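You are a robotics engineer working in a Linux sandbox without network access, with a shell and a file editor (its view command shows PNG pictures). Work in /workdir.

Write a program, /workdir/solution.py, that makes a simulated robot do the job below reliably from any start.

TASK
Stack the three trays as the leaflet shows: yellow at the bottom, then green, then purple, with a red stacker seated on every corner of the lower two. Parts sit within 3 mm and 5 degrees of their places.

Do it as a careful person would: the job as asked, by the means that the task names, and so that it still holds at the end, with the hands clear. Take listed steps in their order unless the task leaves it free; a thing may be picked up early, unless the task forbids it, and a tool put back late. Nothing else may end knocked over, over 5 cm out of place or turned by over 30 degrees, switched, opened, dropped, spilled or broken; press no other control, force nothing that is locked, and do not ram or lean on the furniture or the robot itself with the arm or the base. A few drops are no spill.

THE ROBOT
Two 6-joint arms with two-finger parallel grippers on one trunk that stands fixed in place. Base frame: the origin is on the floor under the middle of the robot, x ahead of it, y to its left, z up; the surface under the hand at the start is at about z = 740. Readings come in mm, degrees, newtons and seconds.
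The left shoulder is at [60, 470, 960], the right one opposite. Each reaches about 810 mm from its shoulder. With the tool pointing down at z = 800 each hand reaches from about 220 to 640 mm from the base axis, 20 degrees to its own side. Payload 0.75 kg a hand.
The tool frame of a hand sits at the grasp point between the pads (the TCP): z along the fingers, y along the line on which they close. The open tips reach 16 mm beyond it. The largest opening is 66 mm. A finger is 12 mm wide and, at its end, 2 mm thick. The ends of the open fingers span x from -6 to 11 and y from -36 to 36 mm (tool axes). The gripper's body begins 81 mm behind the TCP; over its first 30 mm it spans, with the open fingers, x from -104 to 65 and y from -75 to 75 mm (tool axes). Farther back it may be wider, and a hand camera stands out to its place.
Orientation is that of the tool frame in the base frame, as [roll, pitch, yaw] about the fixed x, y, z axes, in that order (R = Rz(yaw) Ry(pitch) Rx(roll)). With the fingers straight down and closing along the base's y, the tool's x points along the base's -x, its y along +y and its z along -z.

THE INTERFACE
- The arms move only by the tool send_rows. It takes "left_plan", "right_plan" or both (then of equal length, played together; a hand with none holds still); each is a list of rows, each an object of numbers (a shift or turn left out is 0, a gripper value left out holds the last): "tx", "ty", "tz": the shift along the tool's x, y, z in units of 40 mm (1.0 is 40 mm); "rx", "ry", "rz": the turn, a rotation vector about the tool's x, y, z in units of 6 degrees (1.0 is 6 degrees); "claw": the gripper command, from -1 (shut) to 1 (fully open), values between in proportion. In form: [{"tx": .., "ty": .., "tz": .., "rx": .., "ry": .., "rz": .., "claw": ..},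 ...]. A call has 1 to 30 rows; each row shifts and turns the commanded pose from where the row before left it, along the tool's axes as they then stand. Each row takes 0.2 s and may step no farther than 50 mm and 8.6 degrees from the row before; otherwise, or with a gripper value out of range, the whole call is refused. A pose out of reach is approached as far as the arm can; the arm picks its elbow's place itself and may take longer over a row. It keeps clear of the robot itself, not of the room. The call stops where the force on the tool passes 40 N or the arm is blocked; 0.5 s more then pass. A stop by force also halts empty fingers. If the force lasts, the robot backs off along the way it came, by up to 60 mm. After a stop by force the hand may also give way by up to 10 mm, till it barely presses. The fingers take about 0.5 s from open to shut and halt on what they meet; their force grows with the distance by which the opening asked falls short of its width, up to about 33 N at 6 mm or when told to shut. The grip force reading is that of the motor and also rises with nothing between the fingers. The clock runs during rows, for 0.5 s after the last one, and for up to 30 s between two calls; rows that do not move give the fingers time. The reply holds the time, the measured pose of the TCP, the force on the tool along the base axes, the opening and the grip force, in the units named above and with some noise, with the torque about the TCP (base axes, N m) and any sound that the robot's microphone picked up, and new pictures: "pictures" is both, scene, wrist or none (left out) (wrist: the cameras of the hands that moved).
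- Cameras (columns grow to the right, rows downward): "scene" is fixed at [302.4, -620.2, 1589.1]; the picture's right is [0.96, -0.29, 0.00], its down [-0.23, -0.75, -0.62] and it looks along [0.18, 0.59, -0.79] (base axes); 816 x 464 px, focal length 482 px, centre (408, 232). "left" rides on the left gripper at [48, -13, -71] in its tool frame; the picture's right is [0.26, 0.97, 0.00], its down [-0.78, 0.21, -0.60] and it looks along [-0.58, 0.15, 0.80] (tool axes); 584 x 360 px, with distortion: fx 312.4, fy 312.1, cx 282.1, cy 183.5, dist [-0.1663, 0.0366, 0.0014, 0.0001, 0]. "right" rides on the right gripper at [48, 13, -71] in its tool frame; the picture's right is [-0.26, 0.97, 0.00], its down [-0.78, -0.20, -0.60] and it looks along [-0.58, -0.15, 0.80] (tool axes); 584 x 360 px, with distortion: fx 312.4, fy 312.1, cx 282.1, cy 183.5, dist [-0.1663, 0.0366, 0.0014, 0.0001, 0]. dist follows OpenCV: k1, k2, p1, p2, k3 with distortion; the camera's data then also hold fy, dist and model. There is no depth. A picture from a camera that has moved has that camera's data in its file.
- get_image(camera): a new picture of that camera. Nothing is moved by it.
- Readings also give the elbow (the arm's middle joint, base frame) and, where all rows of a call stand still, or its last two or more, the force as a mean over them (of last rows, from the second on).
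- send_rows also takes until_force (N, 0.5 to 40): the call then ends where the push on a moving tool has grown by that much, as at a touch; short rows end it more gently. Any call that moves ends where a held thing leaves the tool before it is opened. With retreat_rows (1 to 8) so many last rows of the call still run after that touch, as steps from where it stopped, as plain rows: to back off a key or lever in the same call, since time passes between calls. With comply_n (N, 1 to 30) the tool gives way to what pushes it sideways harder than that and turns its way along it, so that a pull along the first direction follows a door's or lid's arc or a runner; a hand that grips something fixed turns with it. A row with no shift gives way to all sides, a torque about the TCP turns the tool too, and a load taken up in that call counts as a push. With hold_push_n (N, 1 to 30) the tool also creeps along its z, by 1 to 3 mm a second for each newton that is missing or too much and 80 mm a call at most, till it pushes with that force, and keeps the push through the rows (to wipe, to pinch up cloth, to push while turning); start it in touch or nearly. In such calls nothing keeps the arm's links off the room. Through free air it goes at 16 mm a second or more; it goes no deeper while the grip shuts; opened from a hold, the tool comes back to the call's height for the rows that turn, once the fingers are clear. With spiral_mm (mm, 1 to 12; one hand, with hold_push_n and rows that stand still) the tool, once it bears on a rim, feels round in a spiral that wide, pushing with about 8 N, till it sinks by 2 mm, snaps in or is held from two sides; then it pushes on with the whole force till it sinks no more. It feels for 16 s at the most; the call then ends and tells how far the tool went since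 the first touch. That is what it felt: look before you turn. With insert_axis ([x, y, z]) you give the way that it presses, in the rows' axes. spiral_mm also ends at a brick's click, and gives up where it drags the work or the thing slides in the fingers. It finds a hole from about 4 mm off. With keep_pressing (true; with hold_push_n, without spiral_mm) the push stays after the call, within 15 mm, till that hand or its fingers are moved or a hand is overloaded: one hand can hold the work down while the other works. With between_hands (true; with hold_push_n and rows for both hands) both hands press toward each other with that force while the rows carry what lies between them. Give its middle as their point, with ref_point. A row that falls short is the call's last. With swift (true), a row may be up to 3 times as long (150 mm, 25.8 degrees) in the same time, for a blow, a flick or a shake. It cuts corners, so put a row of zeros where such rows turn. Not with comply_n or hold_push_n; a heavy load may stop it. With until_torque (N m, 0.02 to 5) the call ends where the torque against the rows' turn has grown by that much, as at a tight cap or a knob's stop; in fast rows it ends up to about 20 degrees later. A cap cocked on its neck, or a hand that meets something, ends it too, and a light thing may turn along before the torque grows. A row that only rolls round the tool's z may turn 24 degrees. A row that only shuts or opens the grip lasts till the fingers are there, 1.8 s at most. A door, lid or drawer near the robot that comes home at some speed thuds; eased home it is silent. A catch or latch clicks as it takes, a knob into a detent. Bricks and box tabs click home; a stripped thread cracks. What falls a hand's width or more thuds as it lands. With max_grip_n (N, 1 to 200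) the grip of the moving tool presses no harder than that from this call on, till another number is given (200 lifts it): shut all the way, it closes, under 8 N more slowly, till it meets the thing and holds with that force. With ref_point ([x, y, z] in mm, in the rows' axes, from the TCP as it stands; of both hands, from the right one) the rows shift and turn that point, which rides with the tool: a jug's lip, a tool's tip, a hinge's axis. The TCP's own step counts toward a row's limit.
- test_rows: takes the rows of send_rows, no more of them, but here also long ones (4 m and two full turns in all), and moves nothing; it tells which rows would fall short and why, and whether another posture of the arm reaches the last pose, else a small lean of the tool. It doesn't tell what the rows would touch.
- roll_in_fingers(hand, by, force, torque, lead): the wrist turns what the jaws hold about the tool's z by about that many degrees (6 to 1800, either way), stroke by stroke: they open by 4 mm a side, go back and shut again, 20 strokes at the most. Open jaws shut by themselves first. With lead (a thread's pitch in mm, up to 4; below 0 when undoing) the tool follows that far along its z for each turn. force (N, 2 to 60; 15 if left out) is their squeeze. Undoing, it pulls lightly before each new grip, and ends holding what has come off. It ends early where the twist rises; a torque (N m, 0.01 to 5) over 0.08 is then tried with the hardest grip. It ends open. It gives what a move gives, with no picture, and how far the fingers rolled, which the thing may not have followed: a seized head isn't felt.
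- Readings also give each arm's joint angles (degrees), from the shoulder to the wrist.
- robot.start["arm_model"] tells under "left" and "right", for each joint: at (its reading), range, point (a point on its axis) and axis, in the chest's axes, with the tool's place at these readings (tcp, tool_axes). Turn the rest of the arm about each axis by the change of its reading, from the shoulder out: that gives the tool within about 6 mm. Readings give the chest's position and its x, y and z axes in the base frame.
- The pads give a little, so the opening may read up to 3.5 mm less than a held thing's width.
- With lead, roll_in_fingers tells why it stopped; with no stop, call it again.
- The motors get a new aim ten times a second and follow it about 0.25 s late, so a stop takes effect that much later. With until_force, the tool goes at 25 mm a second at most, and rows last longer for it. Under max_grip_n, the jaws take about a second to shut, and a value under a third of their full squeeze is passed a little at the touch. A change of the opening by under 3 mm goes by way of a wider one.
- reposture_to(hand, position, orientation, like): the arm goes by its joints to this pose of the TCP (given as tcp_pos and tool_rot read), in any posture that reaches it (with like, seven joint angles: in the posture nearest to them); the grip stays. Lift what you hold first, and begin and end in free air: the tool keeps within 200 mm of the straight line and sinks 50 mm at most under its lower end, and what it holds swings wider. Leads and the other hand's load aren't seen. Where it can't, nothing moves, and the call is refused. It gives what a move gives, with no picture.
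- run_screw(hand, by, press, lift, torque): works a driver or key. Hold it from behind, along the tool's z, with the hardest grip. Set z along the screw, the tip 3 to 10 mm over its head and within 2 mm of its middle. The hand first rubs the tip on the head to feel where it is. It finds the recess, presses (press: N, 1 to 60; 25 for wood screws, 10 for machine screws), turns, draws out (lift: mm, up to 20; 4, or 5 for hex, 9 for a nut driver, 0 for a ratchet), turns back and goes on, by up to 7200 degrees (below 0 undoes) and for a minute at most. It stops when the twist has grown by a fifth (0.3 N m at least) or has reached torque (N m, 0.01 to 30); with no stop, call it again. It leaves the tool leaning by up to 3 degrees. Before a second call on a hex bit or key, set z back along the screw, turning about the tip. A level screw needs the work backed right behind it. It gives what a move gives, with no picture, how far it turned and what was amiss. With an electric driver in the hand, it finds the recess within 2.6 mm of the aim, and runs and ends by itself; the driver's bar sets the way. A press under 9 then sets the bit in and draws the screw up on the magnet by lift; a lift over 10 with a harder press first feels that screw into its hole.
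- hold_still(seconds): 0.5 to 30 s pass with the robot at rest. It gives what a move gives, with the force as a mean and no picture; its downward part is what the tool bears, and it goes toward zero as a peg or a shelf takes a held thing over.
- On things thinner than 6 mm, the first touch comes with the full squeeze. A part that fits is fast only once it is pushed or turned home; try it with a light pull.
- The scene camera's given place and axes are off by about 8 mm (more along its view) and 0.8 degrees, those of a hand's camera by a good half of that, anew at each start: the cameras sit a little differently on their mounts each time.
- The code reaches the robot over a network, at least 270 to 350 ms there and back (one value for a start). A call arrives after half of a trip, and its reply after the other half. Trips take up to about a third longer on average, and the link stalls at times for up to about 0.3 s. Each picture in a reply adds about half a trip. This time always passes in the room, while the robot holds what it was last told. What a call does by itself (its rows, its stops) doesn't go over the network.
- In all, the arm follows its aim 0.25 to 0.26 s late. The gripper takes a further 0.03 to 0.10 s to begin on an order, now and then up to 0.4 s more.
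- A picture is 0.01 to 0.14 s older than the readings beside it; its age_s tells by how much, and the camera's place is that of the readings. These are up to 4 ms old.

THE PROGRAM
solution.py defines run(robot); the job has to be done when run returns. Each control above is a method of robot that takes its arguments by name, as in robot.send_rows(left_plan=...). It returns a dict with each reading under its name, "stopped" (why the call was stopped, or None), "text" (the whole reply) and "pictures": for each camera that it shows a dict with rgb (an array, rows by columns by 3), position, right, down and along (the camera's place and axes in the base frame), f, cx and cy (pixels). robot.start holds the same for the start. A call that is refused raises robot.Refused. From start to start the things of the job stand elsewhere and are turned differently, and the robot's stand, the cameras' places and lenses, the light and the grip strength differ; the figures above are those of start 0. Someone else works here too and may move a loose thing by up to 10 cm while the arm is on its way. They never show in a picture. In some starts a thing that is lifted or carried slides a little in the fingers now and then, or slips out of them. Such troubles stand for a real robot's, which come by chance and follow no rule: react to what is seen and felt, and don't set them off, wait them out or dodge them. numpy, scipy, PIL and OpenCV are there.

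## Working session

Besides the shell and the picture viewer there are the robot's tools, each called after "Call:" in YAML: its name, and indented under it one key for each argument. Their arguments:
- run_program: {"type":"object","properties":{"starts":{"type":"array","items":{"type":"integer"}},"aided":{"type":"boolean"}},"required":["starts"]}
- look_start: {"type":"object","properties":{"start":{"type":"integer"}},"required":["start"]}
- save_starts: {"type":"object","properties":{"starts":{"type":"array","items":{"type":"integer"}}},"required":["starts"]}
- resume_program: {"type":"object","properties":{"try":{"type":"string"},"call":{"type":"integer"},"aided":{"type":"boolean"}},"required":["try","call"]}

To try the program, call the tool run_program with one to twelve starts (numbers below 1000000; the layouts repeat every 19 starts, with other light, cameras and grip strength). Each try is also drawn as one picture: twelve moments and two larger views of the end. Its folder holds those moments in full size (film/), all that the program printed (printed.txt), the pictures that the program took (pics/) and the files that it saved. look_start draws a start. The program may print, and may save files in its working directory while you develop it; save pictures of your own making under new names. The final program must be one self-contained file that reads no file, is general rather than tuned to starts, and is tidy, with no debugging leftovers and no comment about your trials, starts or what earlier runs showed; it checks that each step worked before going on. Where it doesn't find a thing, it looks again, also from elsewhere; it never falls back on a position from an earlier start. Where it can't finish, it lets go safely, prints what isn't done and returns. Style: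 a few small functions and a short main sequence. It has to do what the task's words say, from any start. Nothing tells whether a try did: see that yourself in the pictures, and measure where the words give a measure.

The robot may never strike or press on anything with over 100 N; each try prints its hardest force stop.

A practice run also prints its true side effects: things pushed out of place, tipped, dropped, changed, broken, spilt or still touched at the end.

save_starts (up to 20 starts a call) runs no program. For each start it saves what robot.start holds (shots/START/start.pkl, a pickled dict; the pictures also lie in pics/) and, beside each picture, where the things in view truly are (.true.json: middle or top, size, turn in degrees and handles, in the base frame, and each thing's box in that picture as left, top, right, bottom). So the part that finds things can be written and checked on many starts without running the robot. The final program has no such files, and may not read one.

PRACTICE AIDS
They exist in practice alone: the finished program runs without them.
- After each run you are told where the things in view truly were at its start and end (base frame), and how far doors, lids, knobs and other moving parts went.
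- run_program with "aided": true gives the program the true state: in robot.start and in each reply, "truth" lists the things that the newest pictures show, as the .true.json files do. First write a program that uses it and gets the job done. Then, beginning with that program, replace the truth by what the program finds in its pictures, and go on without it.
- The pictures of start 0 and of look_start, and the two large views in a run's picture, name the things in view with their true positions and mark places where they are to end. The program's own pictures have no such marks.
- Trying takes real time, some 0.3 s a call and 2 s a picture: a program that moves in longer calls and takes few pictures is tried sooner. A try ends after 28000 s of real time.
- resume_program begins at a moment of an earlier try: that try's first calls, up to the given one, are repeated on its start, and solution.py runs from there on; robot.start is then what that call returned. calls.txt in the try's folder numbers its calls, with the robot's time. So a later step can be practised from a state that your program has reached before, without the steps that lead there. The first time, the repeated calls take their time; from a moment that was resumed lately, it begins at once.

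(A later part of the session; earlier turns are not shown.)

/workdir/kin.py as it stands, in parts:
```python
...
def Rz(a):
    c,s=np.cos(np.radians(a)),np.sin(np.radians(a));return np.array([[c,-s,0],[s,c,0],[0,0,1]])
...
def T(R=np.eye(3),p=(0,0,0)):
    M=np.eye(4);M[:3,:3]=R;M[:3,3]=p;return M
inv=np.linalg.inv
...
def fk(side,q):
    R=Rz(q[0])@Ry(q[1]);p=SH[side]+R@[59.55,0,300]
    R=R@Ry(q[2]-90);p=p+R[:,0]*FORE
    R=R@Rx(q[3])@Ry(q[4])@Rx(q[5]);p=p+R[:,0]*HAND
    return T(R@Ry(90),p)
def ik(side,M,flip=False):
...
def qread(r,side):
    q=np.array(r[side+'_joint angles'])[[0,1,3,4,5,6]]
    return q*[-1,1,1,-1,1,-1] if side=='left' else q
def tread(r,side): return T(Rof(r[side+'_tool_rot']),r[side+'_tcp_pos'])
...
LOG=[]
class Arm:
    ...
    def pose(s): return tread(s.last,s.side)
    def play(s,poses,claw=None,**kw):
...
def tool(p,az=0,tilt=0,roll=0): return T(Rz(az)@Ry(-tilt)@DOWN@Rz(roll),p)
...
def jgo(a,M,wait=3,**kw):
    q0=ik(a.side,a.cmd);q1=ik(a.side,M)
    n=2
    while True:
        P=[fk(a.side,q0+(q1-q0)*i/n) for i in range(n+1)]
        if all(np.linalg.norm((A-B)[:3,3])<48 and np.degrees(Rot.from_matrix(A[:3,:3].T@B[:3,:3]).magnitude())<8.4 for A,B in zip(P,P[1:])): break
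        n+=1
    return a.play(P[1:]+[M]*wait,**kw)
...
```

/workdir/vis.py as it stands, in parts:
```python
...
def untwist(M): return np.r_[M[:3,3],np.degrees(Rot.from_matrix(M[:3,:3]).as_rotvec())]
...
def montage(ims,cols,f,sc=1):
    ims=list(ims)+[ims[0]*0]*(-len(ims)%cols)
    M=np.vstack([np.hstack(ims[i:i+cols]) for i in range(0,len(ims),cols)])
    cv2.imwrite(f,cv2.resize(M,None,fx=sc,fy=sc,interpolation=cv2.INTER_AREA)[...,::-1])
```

View /workdir/v/a.png

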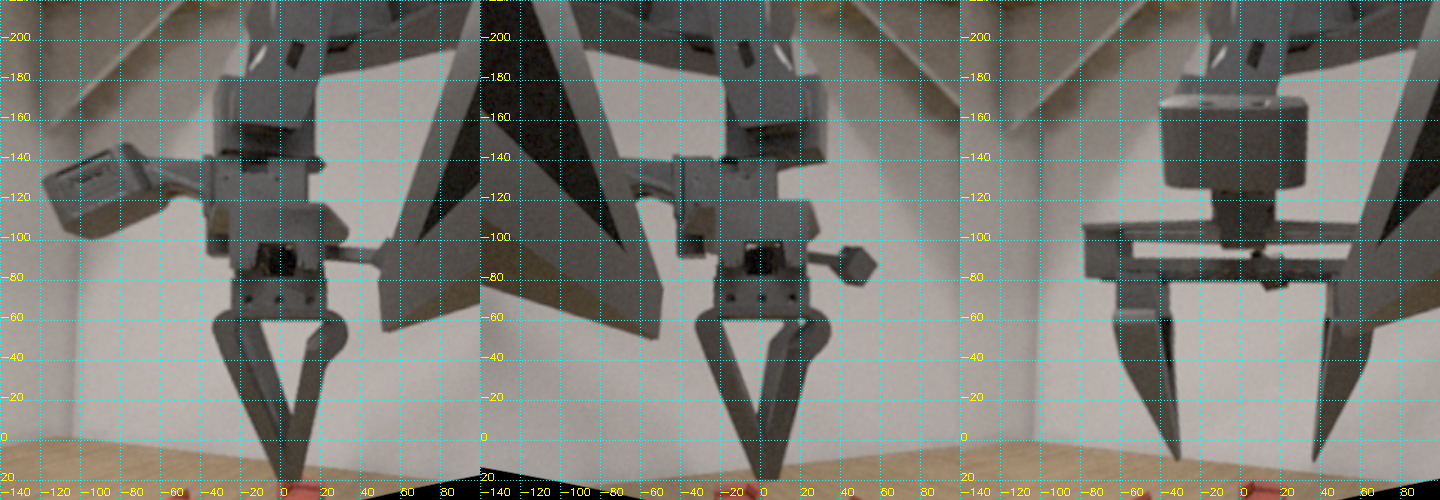

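View /workdir/v/b.png

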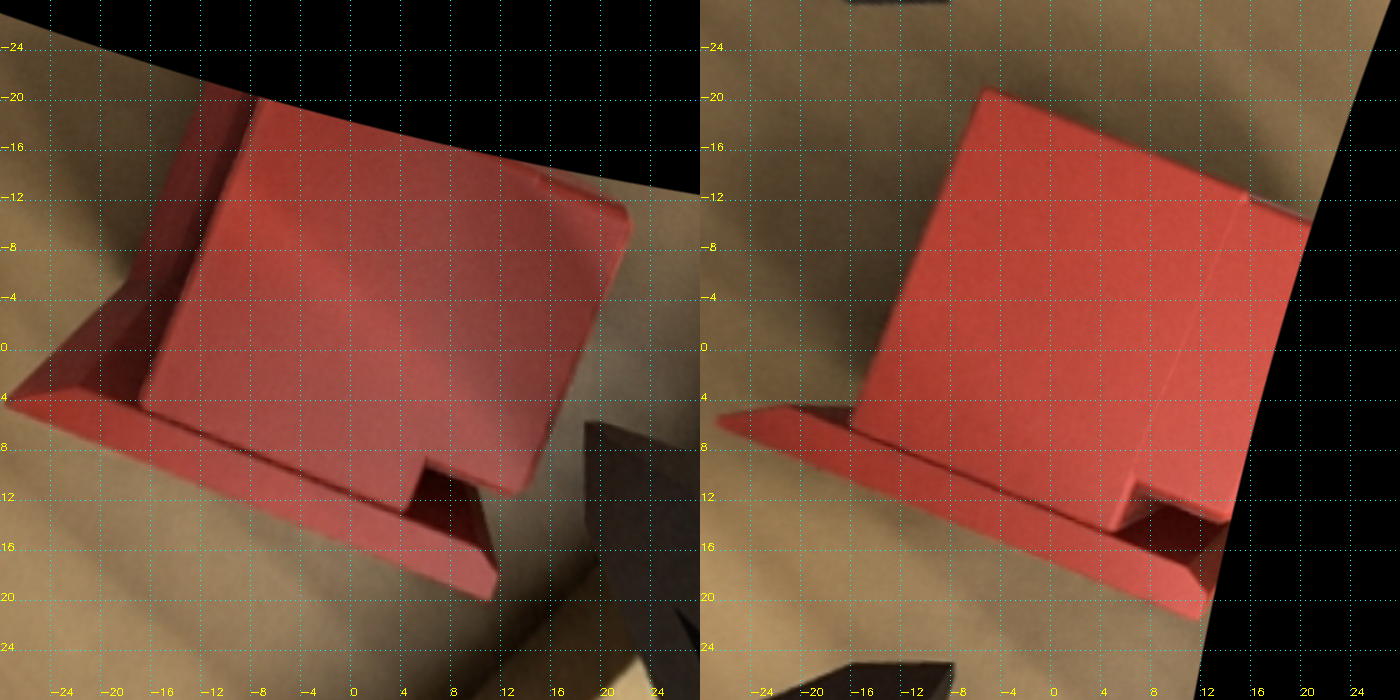

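```bash
cd /workdir
cat > solution.py <<'E'
import sys; sys.path.insert(0,'/workdir')
from kin import *
def run(robot):
    A=Arm(robot,'right');L=Arm(robot,'left');rng=np.random.default_rng(0)
    jgo(L,tool([300,400,1000]))
    M=tool([590,-110,860],0,30);jgo(A,M);q0=ik('right',M);D={}
    def do(k,ds):
        A.play([fk('right',q0+d) for d in ds]);D.setdefault(k,[]).append((ds[-1]+np.zeros(6),ik('right',A.pose())-q0))
    sc=np.array([.5,2,1,1,1,1])
    for d in list(np.arange(0,1.2,.04))+list(np.arange(1.2,-1,-.04)): do('ramp',[d*sc])
    amp=np.array([.5,2,1,.8,.8,.8])
    for i in range(30):
        d=rng.uniform(-.4,.4,6);do('dither',[d+amp*(-1)**k*(1-k/10) for k in range(11)]+[d])
    for i in range(30):
        d=rng.uniform(-.4,.4,6);do('dither2',[d+amp*(-1)**(k//2)*(1-k/24) for k in range(25)]+[d])
    for i in range(30):
        d=rng.uniform(-.4,.4,6);do('approach',[d-amp*1.7]*3+[d-amp*1.7*(1-k/4) for k in range(5)]+[d])
    for i in range(30):
        d=rng.uniform(-.4,.4,6);do('step',[d,d])
    pickle.dump(D,open('d.pkl','wb'))
E
cat > plot.py <<'E'
import numpy as np,cv2
def panel(series,w=300,h=220,title='',line=True):
    im=np.full((h,w,3),255,'u1');A=np.vstack([np.c_[x,y] for x,y in series]);lo,hi=A.min(0),A.max(0)+1e-9
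    for (x,y),c in zip(series,[(200,0,0),(0,0,220),(0,150,0),(0,0,0)]):
        P=((np.c_[x,y]-lo)/(hi-lo)*[w-20,-(h-30)]+[10,h-10]).astype(np.int32)
        if line: cv2.polylines(im,[P],False,c)
        for p in P: cv2.circle(im,tuple(map(int,p)),2,c,-1)
    cv2.putText(im,f'{title} x{lo[0]:.2f}..{hi[0]:.2f} y{lo[1]:.2f}..{hi[1]:.2f}',(2,12),0,.38,(0,0,0));im[0]=im[:,0]=0;return im
E
```

```text
(no output)
```

Call:
run_program:
  starts: [5]
  aided: true

```text
start 5: the program crashed; ended at 95 s after 88 calls; force stops 0; side effects: none; picture: runs/008_start5/film.png
truly, at the start (base frame, mm): egg tray middle [470.0, 39.0, 755.0], turned -85.0 degrees; pea soup tray middle [518.0, 387.0, 765.0], turned -83.0 degrees; berry puree tray middle [343.0, 367.0, 765.0], turned -83.0 degrees; corner stacker middle [345.0, -107.0, 757.0], turned -10.0 degrees; corner stacker middle [348.0, -267.0, 776.0], turned 2.0 degrees; corner stacker middle [325.0, -354.0, 776.0], turned 77.0 degrees; corner stacker middle [417.0, -248.0, 776.0], turned -79.0 degrees; corner stacker middle [423.0, -337.0, 776.0], turned 92.0 degrees; corner stacker middle [562.0, -197.0, 761.0], turned -58.0 degrees; corner stacker middle [522.0, -300.0, 776.0], turned -80.0 degrees; corner stacker middle [525.0, -364.0, 776.0], turned -144.0 degrees; stacker board middle [420.0, -265.0, 747.0], turned -88.0 degrees; green mat middle [470.0, 39.0, 742.0], turned -85.0 degrees
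truly, at the end (base frame, mm): egg tray middle [470.0, 39.0, 755.0], turned -85.0 degrees; pea soup tray middle [518.0, 387.0, 765.0], turned -83.0 degrees; berry puree tray middle [343.0, 367.0, 765.0], turned -83.0 degrees; corner stacker middle [345.0, -107.0, 757.0], turned -10.0 degrees; corner stacker middle [348.0, -267.0, 776.0], turned 2.0 degrees; corner stacker middle [325.0, -354.0, 776.0], turned 77.0 degrees; corner stacker middle [417.0, -248.0, 776.0], turned -79.0 degrees; corner stacker middle [423.0, -337.0, 776.0], turned 92.0 degrees; corner stacker middle [562.0, -197.0, 761.0], turned -58.0 degrees; corner stacker middle [525.0, -364.0, 776.0], turned -144.0 degrees; green mat middle [470.0, 39.0, 742.0], turned -85.0 degrees; stacker board middle [420.0, -265.0, 747.0], turned -88.0 degrees; stacking leaflet middle [754.0, 103.0, 873.0], turned -82.0 degrees; tray board middle [430.0, 377.0, 747.0], turned -83.0 degrees
Traceback (most recent call last):
  File "solution.py", line 13, in run
    d=rng.uniform(-.4,.4,6);do('dither',[d+amp*(-1)**k*(1-k/10) for k in range(11)]+[d])
                            ~~^^^^^^^^^^^^^^^^^^^^^^^^^^^^^^^^^^^^^^^^^^^^^^^^^^^^^^^^^^
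  File "solution.py", line 8, in do
    A.play([fk('right',q0+d) for d in ds]);D.setdefault(k,[]).append((ds[-1]+np.zeros(6),ik('right',A.pose())-q0))
    ~~~~~~^^^^^^^^^^^^^^^^^^^^^^^^^^^^^^^^
  File "/workdir/kin.py", line 53, in play
    s.last=s.r.send_rows(**{s.side+'_plan':rows[:30]},**(kw if len(rows)<=30 else {}));rows=rows[30:]
           ~~~~~~~~~~~~~^^^^^^^^^^^^^^^^^^^^^^^^^^^^^^^^^^^^^^^^^^^^^^^^^^^^^^^^^^^^^^
Refused: row 1 steps farther than a row can; nothing moved
```

```bash
cd /workdir; python3 -c "
from vis import *;from plot import *
D=pickle.load(open('runs/008_start5/d.pkl','rb'));ims=[]
for k,v in D.items():
    v=np.array(v);e=v[:,1]-v[:,0];print(k,e.mean(0),e.std(0))
v=np.array(D['ramp']);montage([panel([(v[:,0,j],v[:,1,j])],450,330,f'j{j+1}') for j in range(6)],3,'v/a.png')"
```

```text
Traceback (most recent call last):
  File "<string>", line 3, in <module>
    D=pickle.load(open('runs/008_start5/d.pkl','rb'));ims=[]
                  ~~~~^^^^^^^^^^^^^^^^^^^^^^^^^^^^^^
FileNotFoundError: [Errno 2] No such file or directory: 'runs/008_start5/d.pkl'
```

View /workdir/v/a.png

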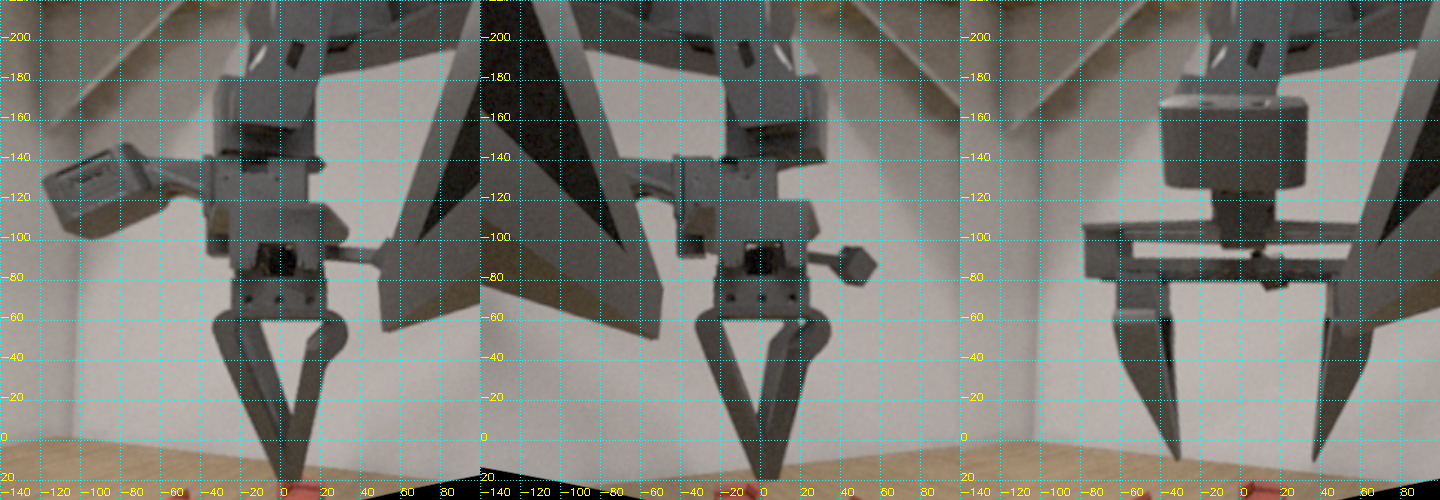

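```bash
cd /workdir; sed -i 's/amp=np.array(\[.5,2,1,.8,.8,.8\])/amp=np.array([.4,1,.6,.7,.7,.7]);A.play([M])/' solution.py
```

```text
(no output)
```

Call:
run_program:
  starts: [5]
  aided: true

```text
start 5: the program ran to its end; ended at 491 s after 208 calls; force stops 0; side effects: none; picture: runs/009_start5/film.png
truly, at the start (base frame, mm): egg tray middle [470.0, 39.0, 755.0], turned -85.0 degrees; pea soup tray middle [518.0, 387.0, 765.0], turned -83.0 degrees; berry puree tray middle [343.0, 367.0, 765.0], turned -83.0 degrees; corner stacker middle [345.0, -107.0, 757.0], turned -10.0 degrees; corner stacker middle [348.0, -267.0, 776.0], turned 2.0 degrees; corner stacker middle [325.0, -354.0, 776.0], turned 77.0 degrees; corner stacker middle [417.0, -248.0, 776.0], turned -79.0 degrees; corner stacker middle [423.0, -337.0, 776.0], turned 92.0 degrees; corner stacker middle [562.0, -197.0, 761.0], turned -58.0 degrees; corner stacker middle [522.0, -300.0, 776.0], turned -80.0 degrees; corner stacker middle [525.0, -364.0, 776.0], turned -144.0 degrees; stacker board middle [420.0, -265.0, 747.0], turned -88.0 degrees; green mat middle [470.0, 39.0, 742.0], turned -85.0 degrees
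truly, at the end (base frame, mm): egg tray middle [470.0, 39.0, 755.0], turned -85.0 degrees; pea soup tray middle [518.0, 387.0, 765.0], turned -83.0 degrees; berry puree tray middle [343.0, 367.0, 765.0], turned -83.0 degrees; corner stacker middle [345.0, -107.0, 757.0], turned -10.0 degrees; corner stacker middle [348.0, -267.0, 776.0], turned 2.0 degrees; corner stacker middle [325.0, -354.0, 776.0], turned 77.0 degrees; corner stacker middle [417.0, -248.0, 776.0], turned -79.0 degrees; corner stacker middle [423.0, -337.0, 776.0], turned 92.0 degrees; corner stacker middle [562.0, -197.0, 761.0], turned -58.0 degrees; corner stacker middle [522.0, -300.0, 776.0], turned -80.0 degrees; corner stacker middle [525.0, -364.0, 776.0], turned -144.0 degrees; green mat middle [470.0, 39.0, 742.0], turned -85.0 degrees; stacker board middle [420.0, -265.0, 747.0], turned -88.0 degrees; stacking leaflet middle [754.0, 103.0, 873.0], turned -82.0 degrees; tray board middle [430.0, 377.0, 747.0], turned -83.0 degrees
```

```bash
cd /workdir; python3 -c "
from vis import *;from plot import *
D=pickle.load(open('runs/009_start5/d.pkl','rb'));ims=[]
for k,v in D.items():
    v=np.array(v);e=v[:,1]-v[:,0];print(k,e.mean(0),e.std(0))
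v=np.array(D['ramp']);montage([panel([(v[:,0,j],v[:,1,j])],450,330,f'j{j+1}') for j in range(6)],3,'v/a.png')"
```

```text
ramp [-0.    0.82 -0.31  0.23  0.36 -0.07] [0.09 1.09 0.3  0.19 0.26 0.24]
dither [-0.17  0.6  -0.28  0.33  0.34 -0.34] [0.05 0.23 0.29 0.2  0.19 0.21]
dither2 [ 0.05 -0.71  4.13 -0.33 -2.25  1.06] [0.17 0.88 2.21 0.41 1.37 0.8 ]
approach [ 0.19 -3.2   7.54 -1.13 -4.75  2.36] [0.07 0.16 0.23 0.16 0.24 0.17]
step [ 0.31 -3.03  7.79 -1.03 -4.64  2.42] [0.12 0.23 0.3  0.21 0.28 0.19]
```

View /workdir/v/a.png

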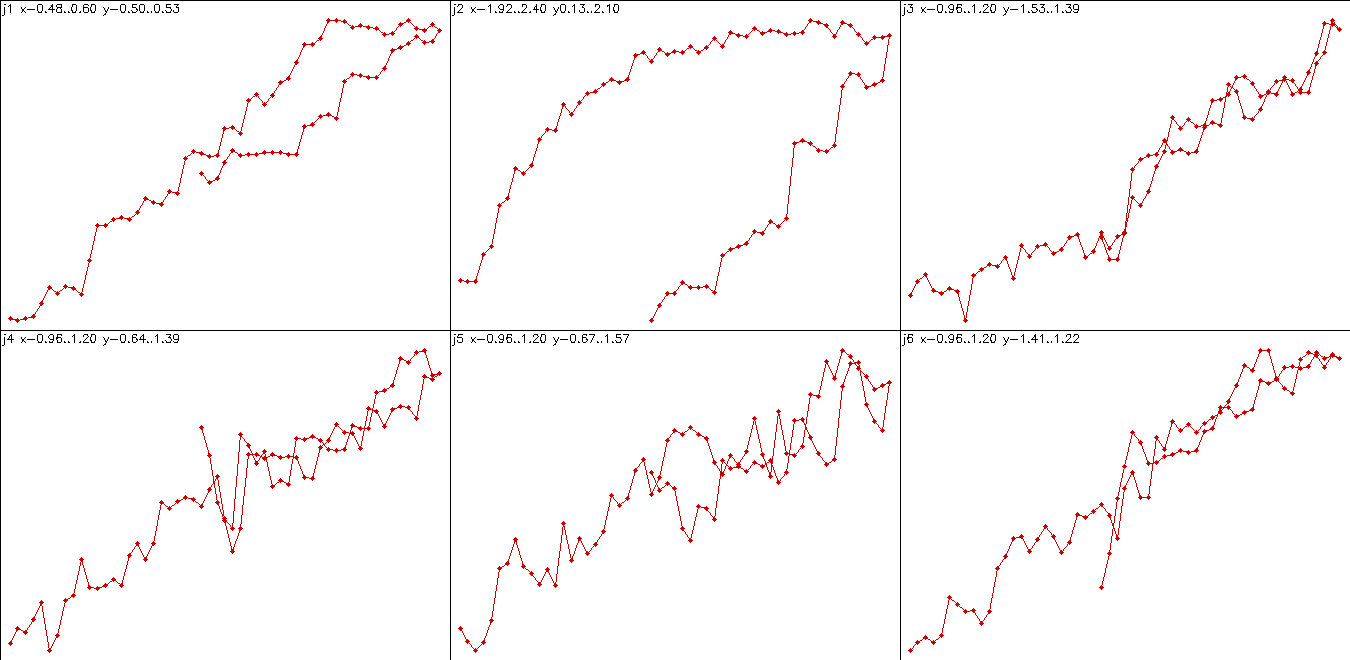

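```bash
cd /workdir; python3 -c "
from vis import *;from plot import *
D=pickle.load(open('runs/009_start5/d.pkl','rb'));q0=ik('right',tool([590,-110,860],0,30));print(q0)
for k in('dither','dither2','approach','step'):
    E=np.array([untwist(inv(fk('right',q0+a))@fk('right',q0+b)) for a,b in D[k]]);print(k,E[::6],'sd',E.std(0),np.diff(E,axis=0).std(0)/1.41)
L=pickle.load(open('runs/007_start4/log.pkl','rb'))
for r in L[12:24]:
    print(r['side'],r['left_tcp_pos'],r['left_tool_rot'],r['left_joint angles'],untwist(inv(tread(r,'left'))@fk('left',qread(r,'left'))), [r['pictures']['left'][k].tolist() for k in('position','along')] if r.get('pictures') else '')
"; ls -l --time-style=full-iso runs/009_start5 runs/006_start{4,6} | cut -c30-
```

```text
[ 39.93  50.57  53.22 -23.18  54.63  49.85]
dither [[ 3.14 -1.75  3.79  0.57  0.5  -0.19]
 [ 1.37 -1.4   1.4   0.12  0.63  0.23]
 [ 0.83 -1.07  2.43  0.07  0.5   0.06]
 [ 3.51 -1.69  4.89  0.38  0.8  -0.25]
 [ 3.73 -2.94  4.98  0.62  0.61 -0.06]] sd [1.97 0.86 2.37 0.23 0.23 0.13] [1.98 0.84 2.44 0.24 0.22 0.13]
dither2 [[ 6.16 -3.59  8.38  0.66  1.18 -0.24]
 [11.12 -3.84  9.87  0.49  1.21 -0.27]
 [13.27 -3.59  7.91  0.02  1.07 -0.46]
 [19.61 -5.8  12.08  0.54  1.34 -0.27]
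 [21.29 -5.83 11.24  0.21  0.99 -0.19]] sd [5.14 1.1  1.95 0.25 0.18 0.11] [1.4  0.66 1.87 0.15 0.15 0.14]
approach [[15.05 -5.92  0.67 -0.54 -0.1   0.05]
 [16.32 -5.64  2.31 -0.54 -0.1   0.09]
 [10.8  -4.58 -1.61 -0.78 -0.59  0.12]
 [13.04 -5.65 -0.97 -0.67 -0.34  0.2 ]
 [13.36 -6.08  1.08 -0.54 -0.34 -0.06]] sd [1.77 0.63 1.65 0.17 0.22 0.12] [1.74 0.68 1.62 0.18 0.23 0.12]
step [[14.19 -4.92  0.86 -0.82 -0.46  0.36]
 [16.06 -6.38  1.78 -0.5  -0.02  0.07]
 [16.76 -5.23  1.85 -0.5   0.02  0.11]
 [18.97 -3.99  2.67 -0.57  0.33 -0.15]
 [17.14 -3.08  3.21 -0.55 -0.17 -0.46]] sd [1.76 1.28 1.84 0.2  0.28 0.2 ] [1.6  1.29 2.02 0.21 0.25 0.21]
right [380.6, 10.4, 956.9] [172.7, 65.6, 104.4] [49.2, 18.2, 0.0, 110.5, 127.4, 21.2, -140.5] [ 0.38  0.13 -0.15 -0.01  0.11  0.06] 
left [380.8, 10.5, 956.7] [172.6, 65.6, 104.4] [49.2, 18.3, 0.0, 110.4, 127.4, 21.2, -140.5] [0.25 0.06 0.29 0.09 0.11 0.06] [[339.3, 84.0, 941.5], [0.4813, -0.8524, 0.2043]]
right [380.9, 10.3, 956.6] [172.6, 65.6, 104.3] [49.2, 18.3, 0.0, 110.4, 127.5, 21.2, -140.6] [ 0.17  0.14  0.05 -0.03  0.09  0.02] 
left [380.9, 10.2, 956.5] [172.6, 65.5, 104.3] [49.2, 18.3, 0.0, 110.4, 127.5, 21.2, -140.6] [ 0.12  0.18 -0.08 -0.03 -0.01  0.01] [[339.2, 83.6, 941.5], [0.4814, -0.8525, 0.2037]]
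right [381.0, 10.1, 956.3] [172.6, 65.5, 104.4] [49.2, 18.3, 0.0, 110.3, 127.5, 21.2, -140.6] [-0.84  0.33 -0.16  0.04 -0.1   0.08] 
left [381.0, 10.1, 956.2] [172.6, 65.5, 104.4] [49.2, 18.4, 0.0, 110.3, 127.5, 21.1, -140.6] [ 0.23  0.51  0.19 -0.    0.07  0.05] [[339.2, 83.5, 941.3], [0.4815, -0.8526, 0.2032]]
right [381.0, 10.0, 956.0] [172.7, 65.5, 104.4] [49.2, 18.4, 0.0, 110.3, 127.5, 21.1, -140.6] [ 0.09  0.55  0.02 -0.1   0.07  0.05] 
left [381.0, 10.0, 955.9] [172.7, 65.5, 104.4] [49.3, 18.4, 0.0, 110.3, 127.5, 21.1, -140.6] [-0.14 -0.39  0.18 -0.01  0.06  0.09] [[339.2, 83.4, 941.0], [0.4817, -0.8526, 0.2025]]
right [381.0, 10.0, 955.7] [172.7, 65.5, 104.4] [49.3, 18.4, 0.0, 110.3, 127.5, 21.1, -140.6] [-0.33 -0.38  0.09 -0.01  0.06  0.09] 
left [381.0, 10.0, 955.6] [172.7, 65.4, 104.4] [49.3, 18.4, 0.0, 110.3, 127.5, 21.1, -140.6] [-0.42 -0.38  0.05 -0.01 -0.04  0.08] [[339.4, 83.4, 940.7], [0.4818, -0.8527, 0.2019]]
right [380.9, 9.7, 955.6] [172.7, 65.4, 104.4] [49.3, 18.5, 0.0, 110.3, 127.5, 21.1, -140.6] [ 0.58 -0.23  0.23  0.01  0.06  0.05] 
left [380.9, 9.7, 955.5] [172.7, 65.4, 104.4] [49.3, 18.5, 0.0, 110.3, 127.5, 21.1, -140.6] [ 0.49 -0.22  0.19  0.01  0.06  0.05] [[339.4, 83.4, 940.4], [0.4819, -0.8528, 0.2013]]


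1187 1970-01-01 00:00:00.000000000 +0000 calls.txt
4096 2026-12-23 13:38:45.920472465 +0000 film
7038 1970-01-01 00:00:00.000000000 +0000 film.png
9803 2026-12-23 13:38:31.924472033 +0000 log.pkl
4096 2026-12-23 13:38:31.858746481 +0000 pics
   0 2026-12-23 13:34:21.882695168 +0000 printed.txt
1409 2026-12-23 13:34:21.361935472 +0000 solution.py



1141 1970-01-01 00:00:00.000000000 +0000 calls.txt
4096 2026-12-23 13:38:21.936471724 +0000 film
6986 1970-01-01 00:00:00.000000000 +0000 film.png
1115 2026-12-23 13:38:05.936471229 +0000 log.pkl
4096 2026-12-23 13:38:05.859890376 +0000 pics
   0 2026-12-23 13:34:23.449655790 +0000 printed.txt
1409 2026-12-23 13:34:22.936960868 +0000 solution.py



374 1970-01-01 00:00:00.000000000 +0000 calls.txt
576 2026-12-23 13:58:23.093046557 +0000 d.pkl
096 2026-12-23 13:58:45.996509570 +0000 film
035 1970-01-01 00:00:00.000000000 +0000 film.png
096 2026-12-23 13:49:13.623092631 +0000 pics
  0 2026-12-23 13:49:13.560491871 +0000 printed.txt
029 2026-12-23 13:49:12.994926715 +0000 solution.py
```

```bash
cd /workdir; cat > solution.py <<'E'
import sys; sys.path.insert(0,'/workdir')
from kin import *
def run(robot):
  try:
    s=int(os.getcwd().split('start')[1])
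    A=Arm(robot,'right');L=Arm(robot,'left');rng=np.random.default_rng(0)
    jgo(L,tool([300,400,1000]))
    M=tool([590,-110,860],0,30);jgo(A,M);q0=ik('right',M)
    def do(ds): A.play([fk('right',q0+d) for d in ds])
    if s==0: print(robot.test_rows(right_plan=[{'tz':.5},{'tz':5}]))
    amp=np.array([.4,1,.6,.7,.7,.7])
    if s==0:
      for i in range(12):
        d=rng.uniform(-.4,.4,6);do([d+amp*(-1)**(k//2)*(1-k/24) for k in range(25)]+[d])
    if s==1:
      for z in list(np.arange(0,20,.5))+[20]*10+list(np.arange(20,50,2)): A.play([T(p=[0,0,-z])@M])
    if s==2:
      for z in list(np.arange(0,8,.3))+list(np.arange(8,-3,-.3)): A.play([T(p=[z*.7,z*.7,0])@M])
    if s==3:
      for z in list(np.arange(0,8,.3))+list(np.arange(8,-3,-.3)): A.play([T(p=[-z*.7,z*.7,0])@M])
  finally:
    pickle.dump(LOG,open('log.pkl','wb'))
E
```

```text
(no output)
```

Call:
run_program:
  starts: [0,1,2,3]
  aided: true

```text
start 0: the program ran to its end; ended at 79 s after 15 calls; force stops 0; side effects: none; picture: runs/010_start0/film.png
truly, at the start (base frame, mm): egg tray middle [539.0, -68.0, 755.0], turned -166.0 degrees; pea soup tray middle [614.0, 280.0, 765.0], turned -99.0 degrees; berry puree tray middle [440.0, 308.0, 765.0], turned -99.0 degrees; corner stacker middle [356.0, -290.0, 761.0], turned -38.0 degrees; corner stacker middle [518.0, -349.0, 776.0], turned 131.0 degrees; corner stacker middle [460.0, -403.0, 776.0], turned 78.0 degrees; corner stacker middle [538.0, -280.0, 776.0], turned -163.0 degrees; corner stacker middle [581.0, -418.0, 776.0], turned 107.0 degrees; corner stacker middle [607.0, -259.0, 776.0], turned -73.0 degrees; corner stacker middle [648.0, -307.0, 776.0], turned -49.0 degrees; corner stacker middle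 [668.0, -386.0, 776.0], turned -119.0 degrees; stacker board middle [560.0, -349.0, 747.0], turned -73.0 degrees; green mat middle [568.0, -23.0, 742.0], turned -92.0 degrees; tray board middle [527.0, 294.0, 747.0], turned -99.0 degrees
truly, at the end (base frame, mm): egg tray middle [539.0, -68.0, 755.0], turned -166.0 degrees; pea soup tray middle [614.0, 280.0, 765.0], turned -99.0 degrees; berry puree tray middle [440.0, 308.0, 765.0], turned -99.0 degrees; corner stacker middle [356.0, -290.0, 761.0], turned -38.0 degrees; corner stacker middle [518.0, -349.0, 776.0], turned 131.0 degrees; corner stacker middle [460.0, -403.0, 776.0], turned 78.0 degrees; corner stacker middle [538.0, -280.0, 776.0], turned -163.0 degrees; corner stacker middle [581.0, -418.0, 776.0], turned 107.0 degrees; corner stacker middle [607.0, -259.0, 776.0], turned -73.0 degrees; corner stacker middle [648.0, -307.0, 776.0], turned -49.0 degrees; corner stacker middle [668.0, -386.0, 776.0], turned -119.0 degrees; green mat middle [568.0, -23.0, 742.0], turned -92.0 degrees; stacker board middle [560.0, -349.0, 747.0], turned -73.0 degrees; stacking leaflet middle [852.0, -14.0, 873.0], turned -92.0 degrees; tray board middle [527.0, 294.0, 747.0], turned -99.0 degrees
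2 at its end (1 is at the shoulder); short by 127.0 mm and 0.0 degrees; no clear posture reaches the last pose from here)', 'right hand would fall short': 'row 2 (row 2: joint 2 at its end (1 is at the shoulder); short by 127.0 mm and 0.0 degrees; no clear posture reaches the last pose from here)', 'truth': [{'name': 'egg tray', 'centre': [539.0, -68.0, 755.0], 'size': [240.0, 150.0, 20.0], 'yaw': -166.0, 'tilt': 0, 'foot_top_z': [745.0, 765.0]}, {'name': 'pea soup tray', 'centre': [614.0, 280.0, 765.0], 'size': [240.0, 150.0, 20.0], 'yaw': -99.0, 'tilt': 0, 'foot_top_z': [755.0, 775.0]}, {'name': 'berry puree tray', 'centre': [440.0, 308.0, 765.0], 'size': [240.0, 150.0, 20.0], 'yaw': -99.0, 'tilt': 0, 'foot_top_z': [755.0, 775.0]}, {'name': 'corner stacker', 'centre': [356.0, -290.0, 761.0], 'size': [34.0, 34.0, 43.0], 'yaw': -38.0, 'tilt': 0, 'foot_top_z': [740.0, 783.0]}, {'name': 'corner stacker', 'centre': [518.0, -349.0, 776.0], 'size': [34.0, 34.0, 43.0], 'yaw': 131.0, 'tilt': 0, 'foot_top_z': [755.0, 798.0]}, {'name': 'corner stacker', 'centre': [460.0, -403.0, 776.0], 'size': [34.0, 34.0, 43.0], 'yaw': 78.0, 'tilt': 0, 'foot_top_z': [755.0, 798.0]}, {'name': 'corner stacker', 'centre': [538.0, -280.0, 776.0], 'size': [34.0, 34.0, 43.0], 'yaw': -163.0, 'tilt': 0, 'foot_top_z': [755.0, 798.0]}, {'name': 'corner stacker', 'centre': [581.0, -418.0, 776.0], 'size': [34.0, 34.0, 43.0], 'yaw': 107.0, 'tilt': 0, 'foot_top_z': [755.0, 798.0]}, {'name': 'corner stacker', 'centre': [607.0, -259.0, 776.0], 'size': [34.0, 34.0, 43.0], 'yaw': -73.0, 'tilt': 0, 'foot_top_z': [755.0, 798.0]}, {'name': 'corner stacker', 'centre': [648.0, -307.0, 776.0], 'size': [34.0, 34.0, 43.0], 'yaw': -49.0, 'tilt': 0, 'foot_top_z': [755.0, 798.0]}, {'name': 'corner stacker', 'centre': [668.0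, -386.0, 776.0], 'size': [34.0, 34.0, 43.0], 'yaw': -119.0, 'tilt': 0, 'foot_top_z': [755.0, 798.0]}, {'name': 'green mat', 'centre': [568.0, -23.0, 742.0], 'size': [270.0, 190.0, 5.0], 'yaw': -92.0, 'tilt': 0, 'foot_top_z': [740.0, 745.0]}, {'name': 'stacker board', 'centre': [560.0, -349.0, 747.0], 'size': [230.0, 230.0, 15.0], 'yaw': -73.0, 'tilt': 0, 'foot_top_z': [740.0, 755.0]}, {'name': 'stacking leaflet', 'centre': [852.0, -14.0, 873.0], 'size': [420.0, 193.0, 265.0], 'yaw': -92.0, 'tilt': 0, 'foot_top_z': [740.0, 1005.0]}, {'name': 'tray board', 'centre': [527.0, 294.0, 747.0], 'size': [260.0, 330.0, 15.0], 'yaw': -99.0, 'tilt': 0, 'foot_top_z': [740.0, 755.0]}], 'pictures': {}}

start 1: the program ran to its end; ended at 72 s after 67 calls; force stops 0; side effects: none; picture: runs/010_start1/film.png
truly, at the start (base frame, mm): egg tray middle [481.0, -74.0, 755.0], turned -180.0 degrees; pea soup tray middle [523.0, 316.0, 765.0], turned -93.0 degrees; berry puree tray middle [347.0, 325.0, 765.0], turned -93.0 degrees; corner stacker middle [336.0, -215.0, 776.0], turned -95.0 degrees; corner stacker middle [347.0, -310.0, 776.0], turned -169.0 degrees; corner stacker middle [281.0, -375.0, 776.0], turned -152.0 degrees; corner stacker middle [425.0, -264.0, 776.0], turned 73.0 degrees; corner stacker middle [432.0, -362.0, 776.0], turned 62.0 degrees; corner stacker middle [583.0, -190.0, 761.0], turned 127.0 degrees; corner stacker middle [499.0, -344.0, 776.0], turned 52.0 degrees; corner stacker middle [498.0, -443.0, 761.0], turned -45.0 degrees; green mat middle [479.0, -15.0, 742.0], turned -90.0 degrees; stacker board middle [402.0, -294.0, 747.0], turned -95.0 degrees; tray board middle [435.0, 321.0, 747.0], turned -93.0 degrees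; stacking leaflet middle [769.0, 19.0, 873.0], turned -99.0 degrees
truly, at the end (base frame, mm): egg tray middle [481.0, -74.0, 755.0], turned -180.0 degrees; pea soup tray middle [523.0, 316.0, 765.0], turned -93.0 degrees; berry puree tray middle [347.0, 325.0, 765.0], turned -93.0 degrees; corner stacker middle [336.0, -215.0, 776.0], turned -95.0 degrees; corner stacker middle [347.0, -310.0, 776.0], turned -169.0 degrees; corner stacker middle [281.0, -375.0, 776.0], turned -152.0 degrees; corner stacker middle [425.0, -264.0, 776.0], turned 73.0 degrees; corner stacker middle [432.0, -362.0, 776.0], turned 62.0 degrees; corner stacker middle [583.0, -190.0, 761.0], turned 127.0 degrees; green mat middle [479.0, -15.0, 742.0], turned -90.0 degrees; stacking leaflet middle [769.0, 19.0, 873.0], turned -99.0 degrees; stacker board middle [402.0, -294.0, 747.0], turned -95.0 degrees; tray board middle [435.0, 321.0, 747.0], turned -93.0 degrees

start 2: the program ran to its end; ended at 79 s after 66 calls; force stops 0; side effects: none; picture: runs/010_start2/film.png
truly, at the start (base frame, mm): egg tray middle [497.0, -47.0, 755.0], turned 106.0 degrees; pea soup tray middle [553.0, 239.0, 765.0], turned -85.0 degrees; berry puree tray middle [364.0, 331.0, 765.0], turned -93.0 degrees; corner stacker middle [424.0, -220.0, 776.0], turned -143.0 degrees; corner stacker middle [414.0, -325.0, 776.0], turned 0.0 degrees; corner stacker middle [312.0, -361.0, 761.0], turned -106.0 degrees; corner stacker middle [478.0, -292.0, 776.0], turned -47.0 degrees; corner stacker middle [449.0, -480.0, 761.0], turned 126.0 degrees; corner stacker middle [645.0, -250.0, 757.0], turned 106.0 degrees; corner stacker middle [585.0, -320.0, 776.0], turned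 160.0 degrees; corner stacker middle [515.0, -366.0, 776.0], turned -141.0 degrees; green mat middle [536.0, -35.0, 742.0], turned -90.0 degrees; stacker board middle [486.0, -325.0, 747.0], turned -90.0 degrees; tray board middle [478.0, 261.0, 747.0], turned -95.0 degrees
truly, at the end (base frame, mm): egg tray middle [497.0, -47.0, 755.0], turned 106.0 degrees; pea soup tray middle [553.0, 239.0, 765.0], turned -85.0 degrees; berry puree tray middle [364.0, 331.0, 765.0], turned -93.0 degrees; corner stacker middle [424.0, -220.0, 776.0], turned -143.0 degrees; corner stacker middle [414.0, -325.0, 776.0], turned 0.0 degrees; corner stacker middle [312.0, -361.0, 761.0], turned -106.0 degrees; corner stacker middle [478.0, -292.0, 776.0], turned -47.0 degrees; corner stacker middle [449.0, -480.0, 761.0], turned 126.0 degrees; corner stacker middle [645.0, -250.0, 757.0], turned 106.0 degrees; corner stacker middle [585.0, -320.0, 776.0], turned 160.0 degrees; corner stacker middle [515.0, -366.0, 776.0], turned -141.0 degrees; green mat middle [536.0, -35.0, 742.0], turned -90.0 degrees; stacking leaflet middle [821.0, -8.0, 873.0], turned -82.0 degrees; stacker board middle [486.0, -325.0, 747.0], turned -90.0 degrees; tray board middle [478.0, 261.0, 747.0], turned -95.0 degrees

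start 3: the program ran to its end; ended at 75 s after 66 calls; force stops 0; side effects: none; picture: runs/010_start3/film.png
truly, at the start (base frame, mm): egg tray middle [514.0, 77.0, 755.0], turned -178.0 degrees; pea soup tray middle [580.0, 367.0, 765.0], turned -92.0 degrees; berry puree tray middle [404.0, 396.0, 765.0], turned 86.0 degrees; corner stacker middle [341.0, -101.0, 761.0], turned 123.0 degrees; corner stacker middle [333.0, -269.0, 776.0], turned 84.0 degrees; corner stacker middle [395.0, -305.0, 776.0], turned -174.0 degrees; corner stacker middle [417.0, -171.0, 776.0], turned -91.0 degrees; corner stacker middle [447.0, -326.0, 776.0], turned 88.0 degrees; corner stacker middle [474.0, -144.0, 776.0], turned 10.0 degrees; corner stacker middle [472.0, -231.0, 776.0], turned 103.0 degrees; corner stacker middle [614.0, -276.0, 757.0], turned -165.0 degrees; green mat middle [513.0, 38.0, 742.0], turned -97.0 degrees; tray board middle [493.0, 369.0, 747.0], turned -92.0 degrees; stacker board middle [449.0, -254.0, 747.0], turned -92.0 degrees; stacking leaflet middle [789.0, 33.0, 873.0], turned -88.0 degrees
truly, at the end (base frame, mm): egg tray middle [514.0, 77.0, 755.0], turned -178.0 degrees; pea soup tray middle [580.0, 367.0, 765.0], turned -92.0 degrees; berry puree tray middle [404.0, 396.0, 765.0], turned 86.0 degrees; corner stacker middle [341.0, -101.0, 761.0], turned 123.0 degrees; corner stacker middle [333.0, -269.0, 776.0], turned 84.0 degrees; corner stacker middle [395.0, -305.0, 776.0], turned -174.0 degrees; corner stacker middle [417.0, -171.0, 776.0], turned -91.0 degrees; corner stacker middle [447.0, -326.0, 776.0], turned 88.0 degrees; corner stacker middle [474.0, -144.0, 776.0], turned 10.0 degrees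; corner stacker middle [472.0, -231.0, 776.0], turned 103.0 degrees; corner stacker middle [614.0, -276.0, 757.0], turned -165.0 degrees; green mat middle [513.0, 38.0, 742.0], turned -97.0 degrees; stacker board middle [449.0, -254.0, 747.0], turned -92.0 degrees; stacking leaflet middle [789.0, 33.0, 873.0], turned -88.0 degrees; tray board middle [493.0, 369.0, 747.0], turned -92.0 degrees
```

```bash
cd /workdir; python3 -c "
from vis import *;from plot import *
ims=[];M=tool([590,-110,860],0,30);q0=ik('right',M)
for s in range(4):
    L=pickle.load(open(f'runs/010_start{s}/log.pkl','rb'))[1:];t=np.arange(len(L))
    print(s,{l.split(':')[0][:70] for r in L for l in r['text'].split('\n') if not l.startswith(('left_','right_','chest'))})
    C=np.array([Rz(-45)@(r['cmd']-M)[:3,3] for r in L]);P=np.array([Rz(-45)@(tread(r,'right')-M)[:3,3] for r in L]);Q=np.array([ik('right',tread(r,'right'))-q0 for r in L]);Qc=np.array([ik('right',r['cmd'])-q0 for r in L])
    ims+=[panel([(t,(P-C)[:,j]) for j in range(3)],500,250,'err rad,tan,z'),panel([(t,Q[:,j]) for j in range(3)],500,250,'q123'),panel([(t,Q[:,j]) for j in range(3,6)],500,250,'q456')]
montage(ims,3,'v/a.png')"
```

```text
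0 {"right joints allow a turn about the tool's z of", 'clock'}
1 {"right joints allow a turn about the tool's z of", 'clock'}
2 {"right joints allow a turn about the tool's z of", 'clock'}
3 {"right joints allow a turn about the tool's z of", 'clock'}
```

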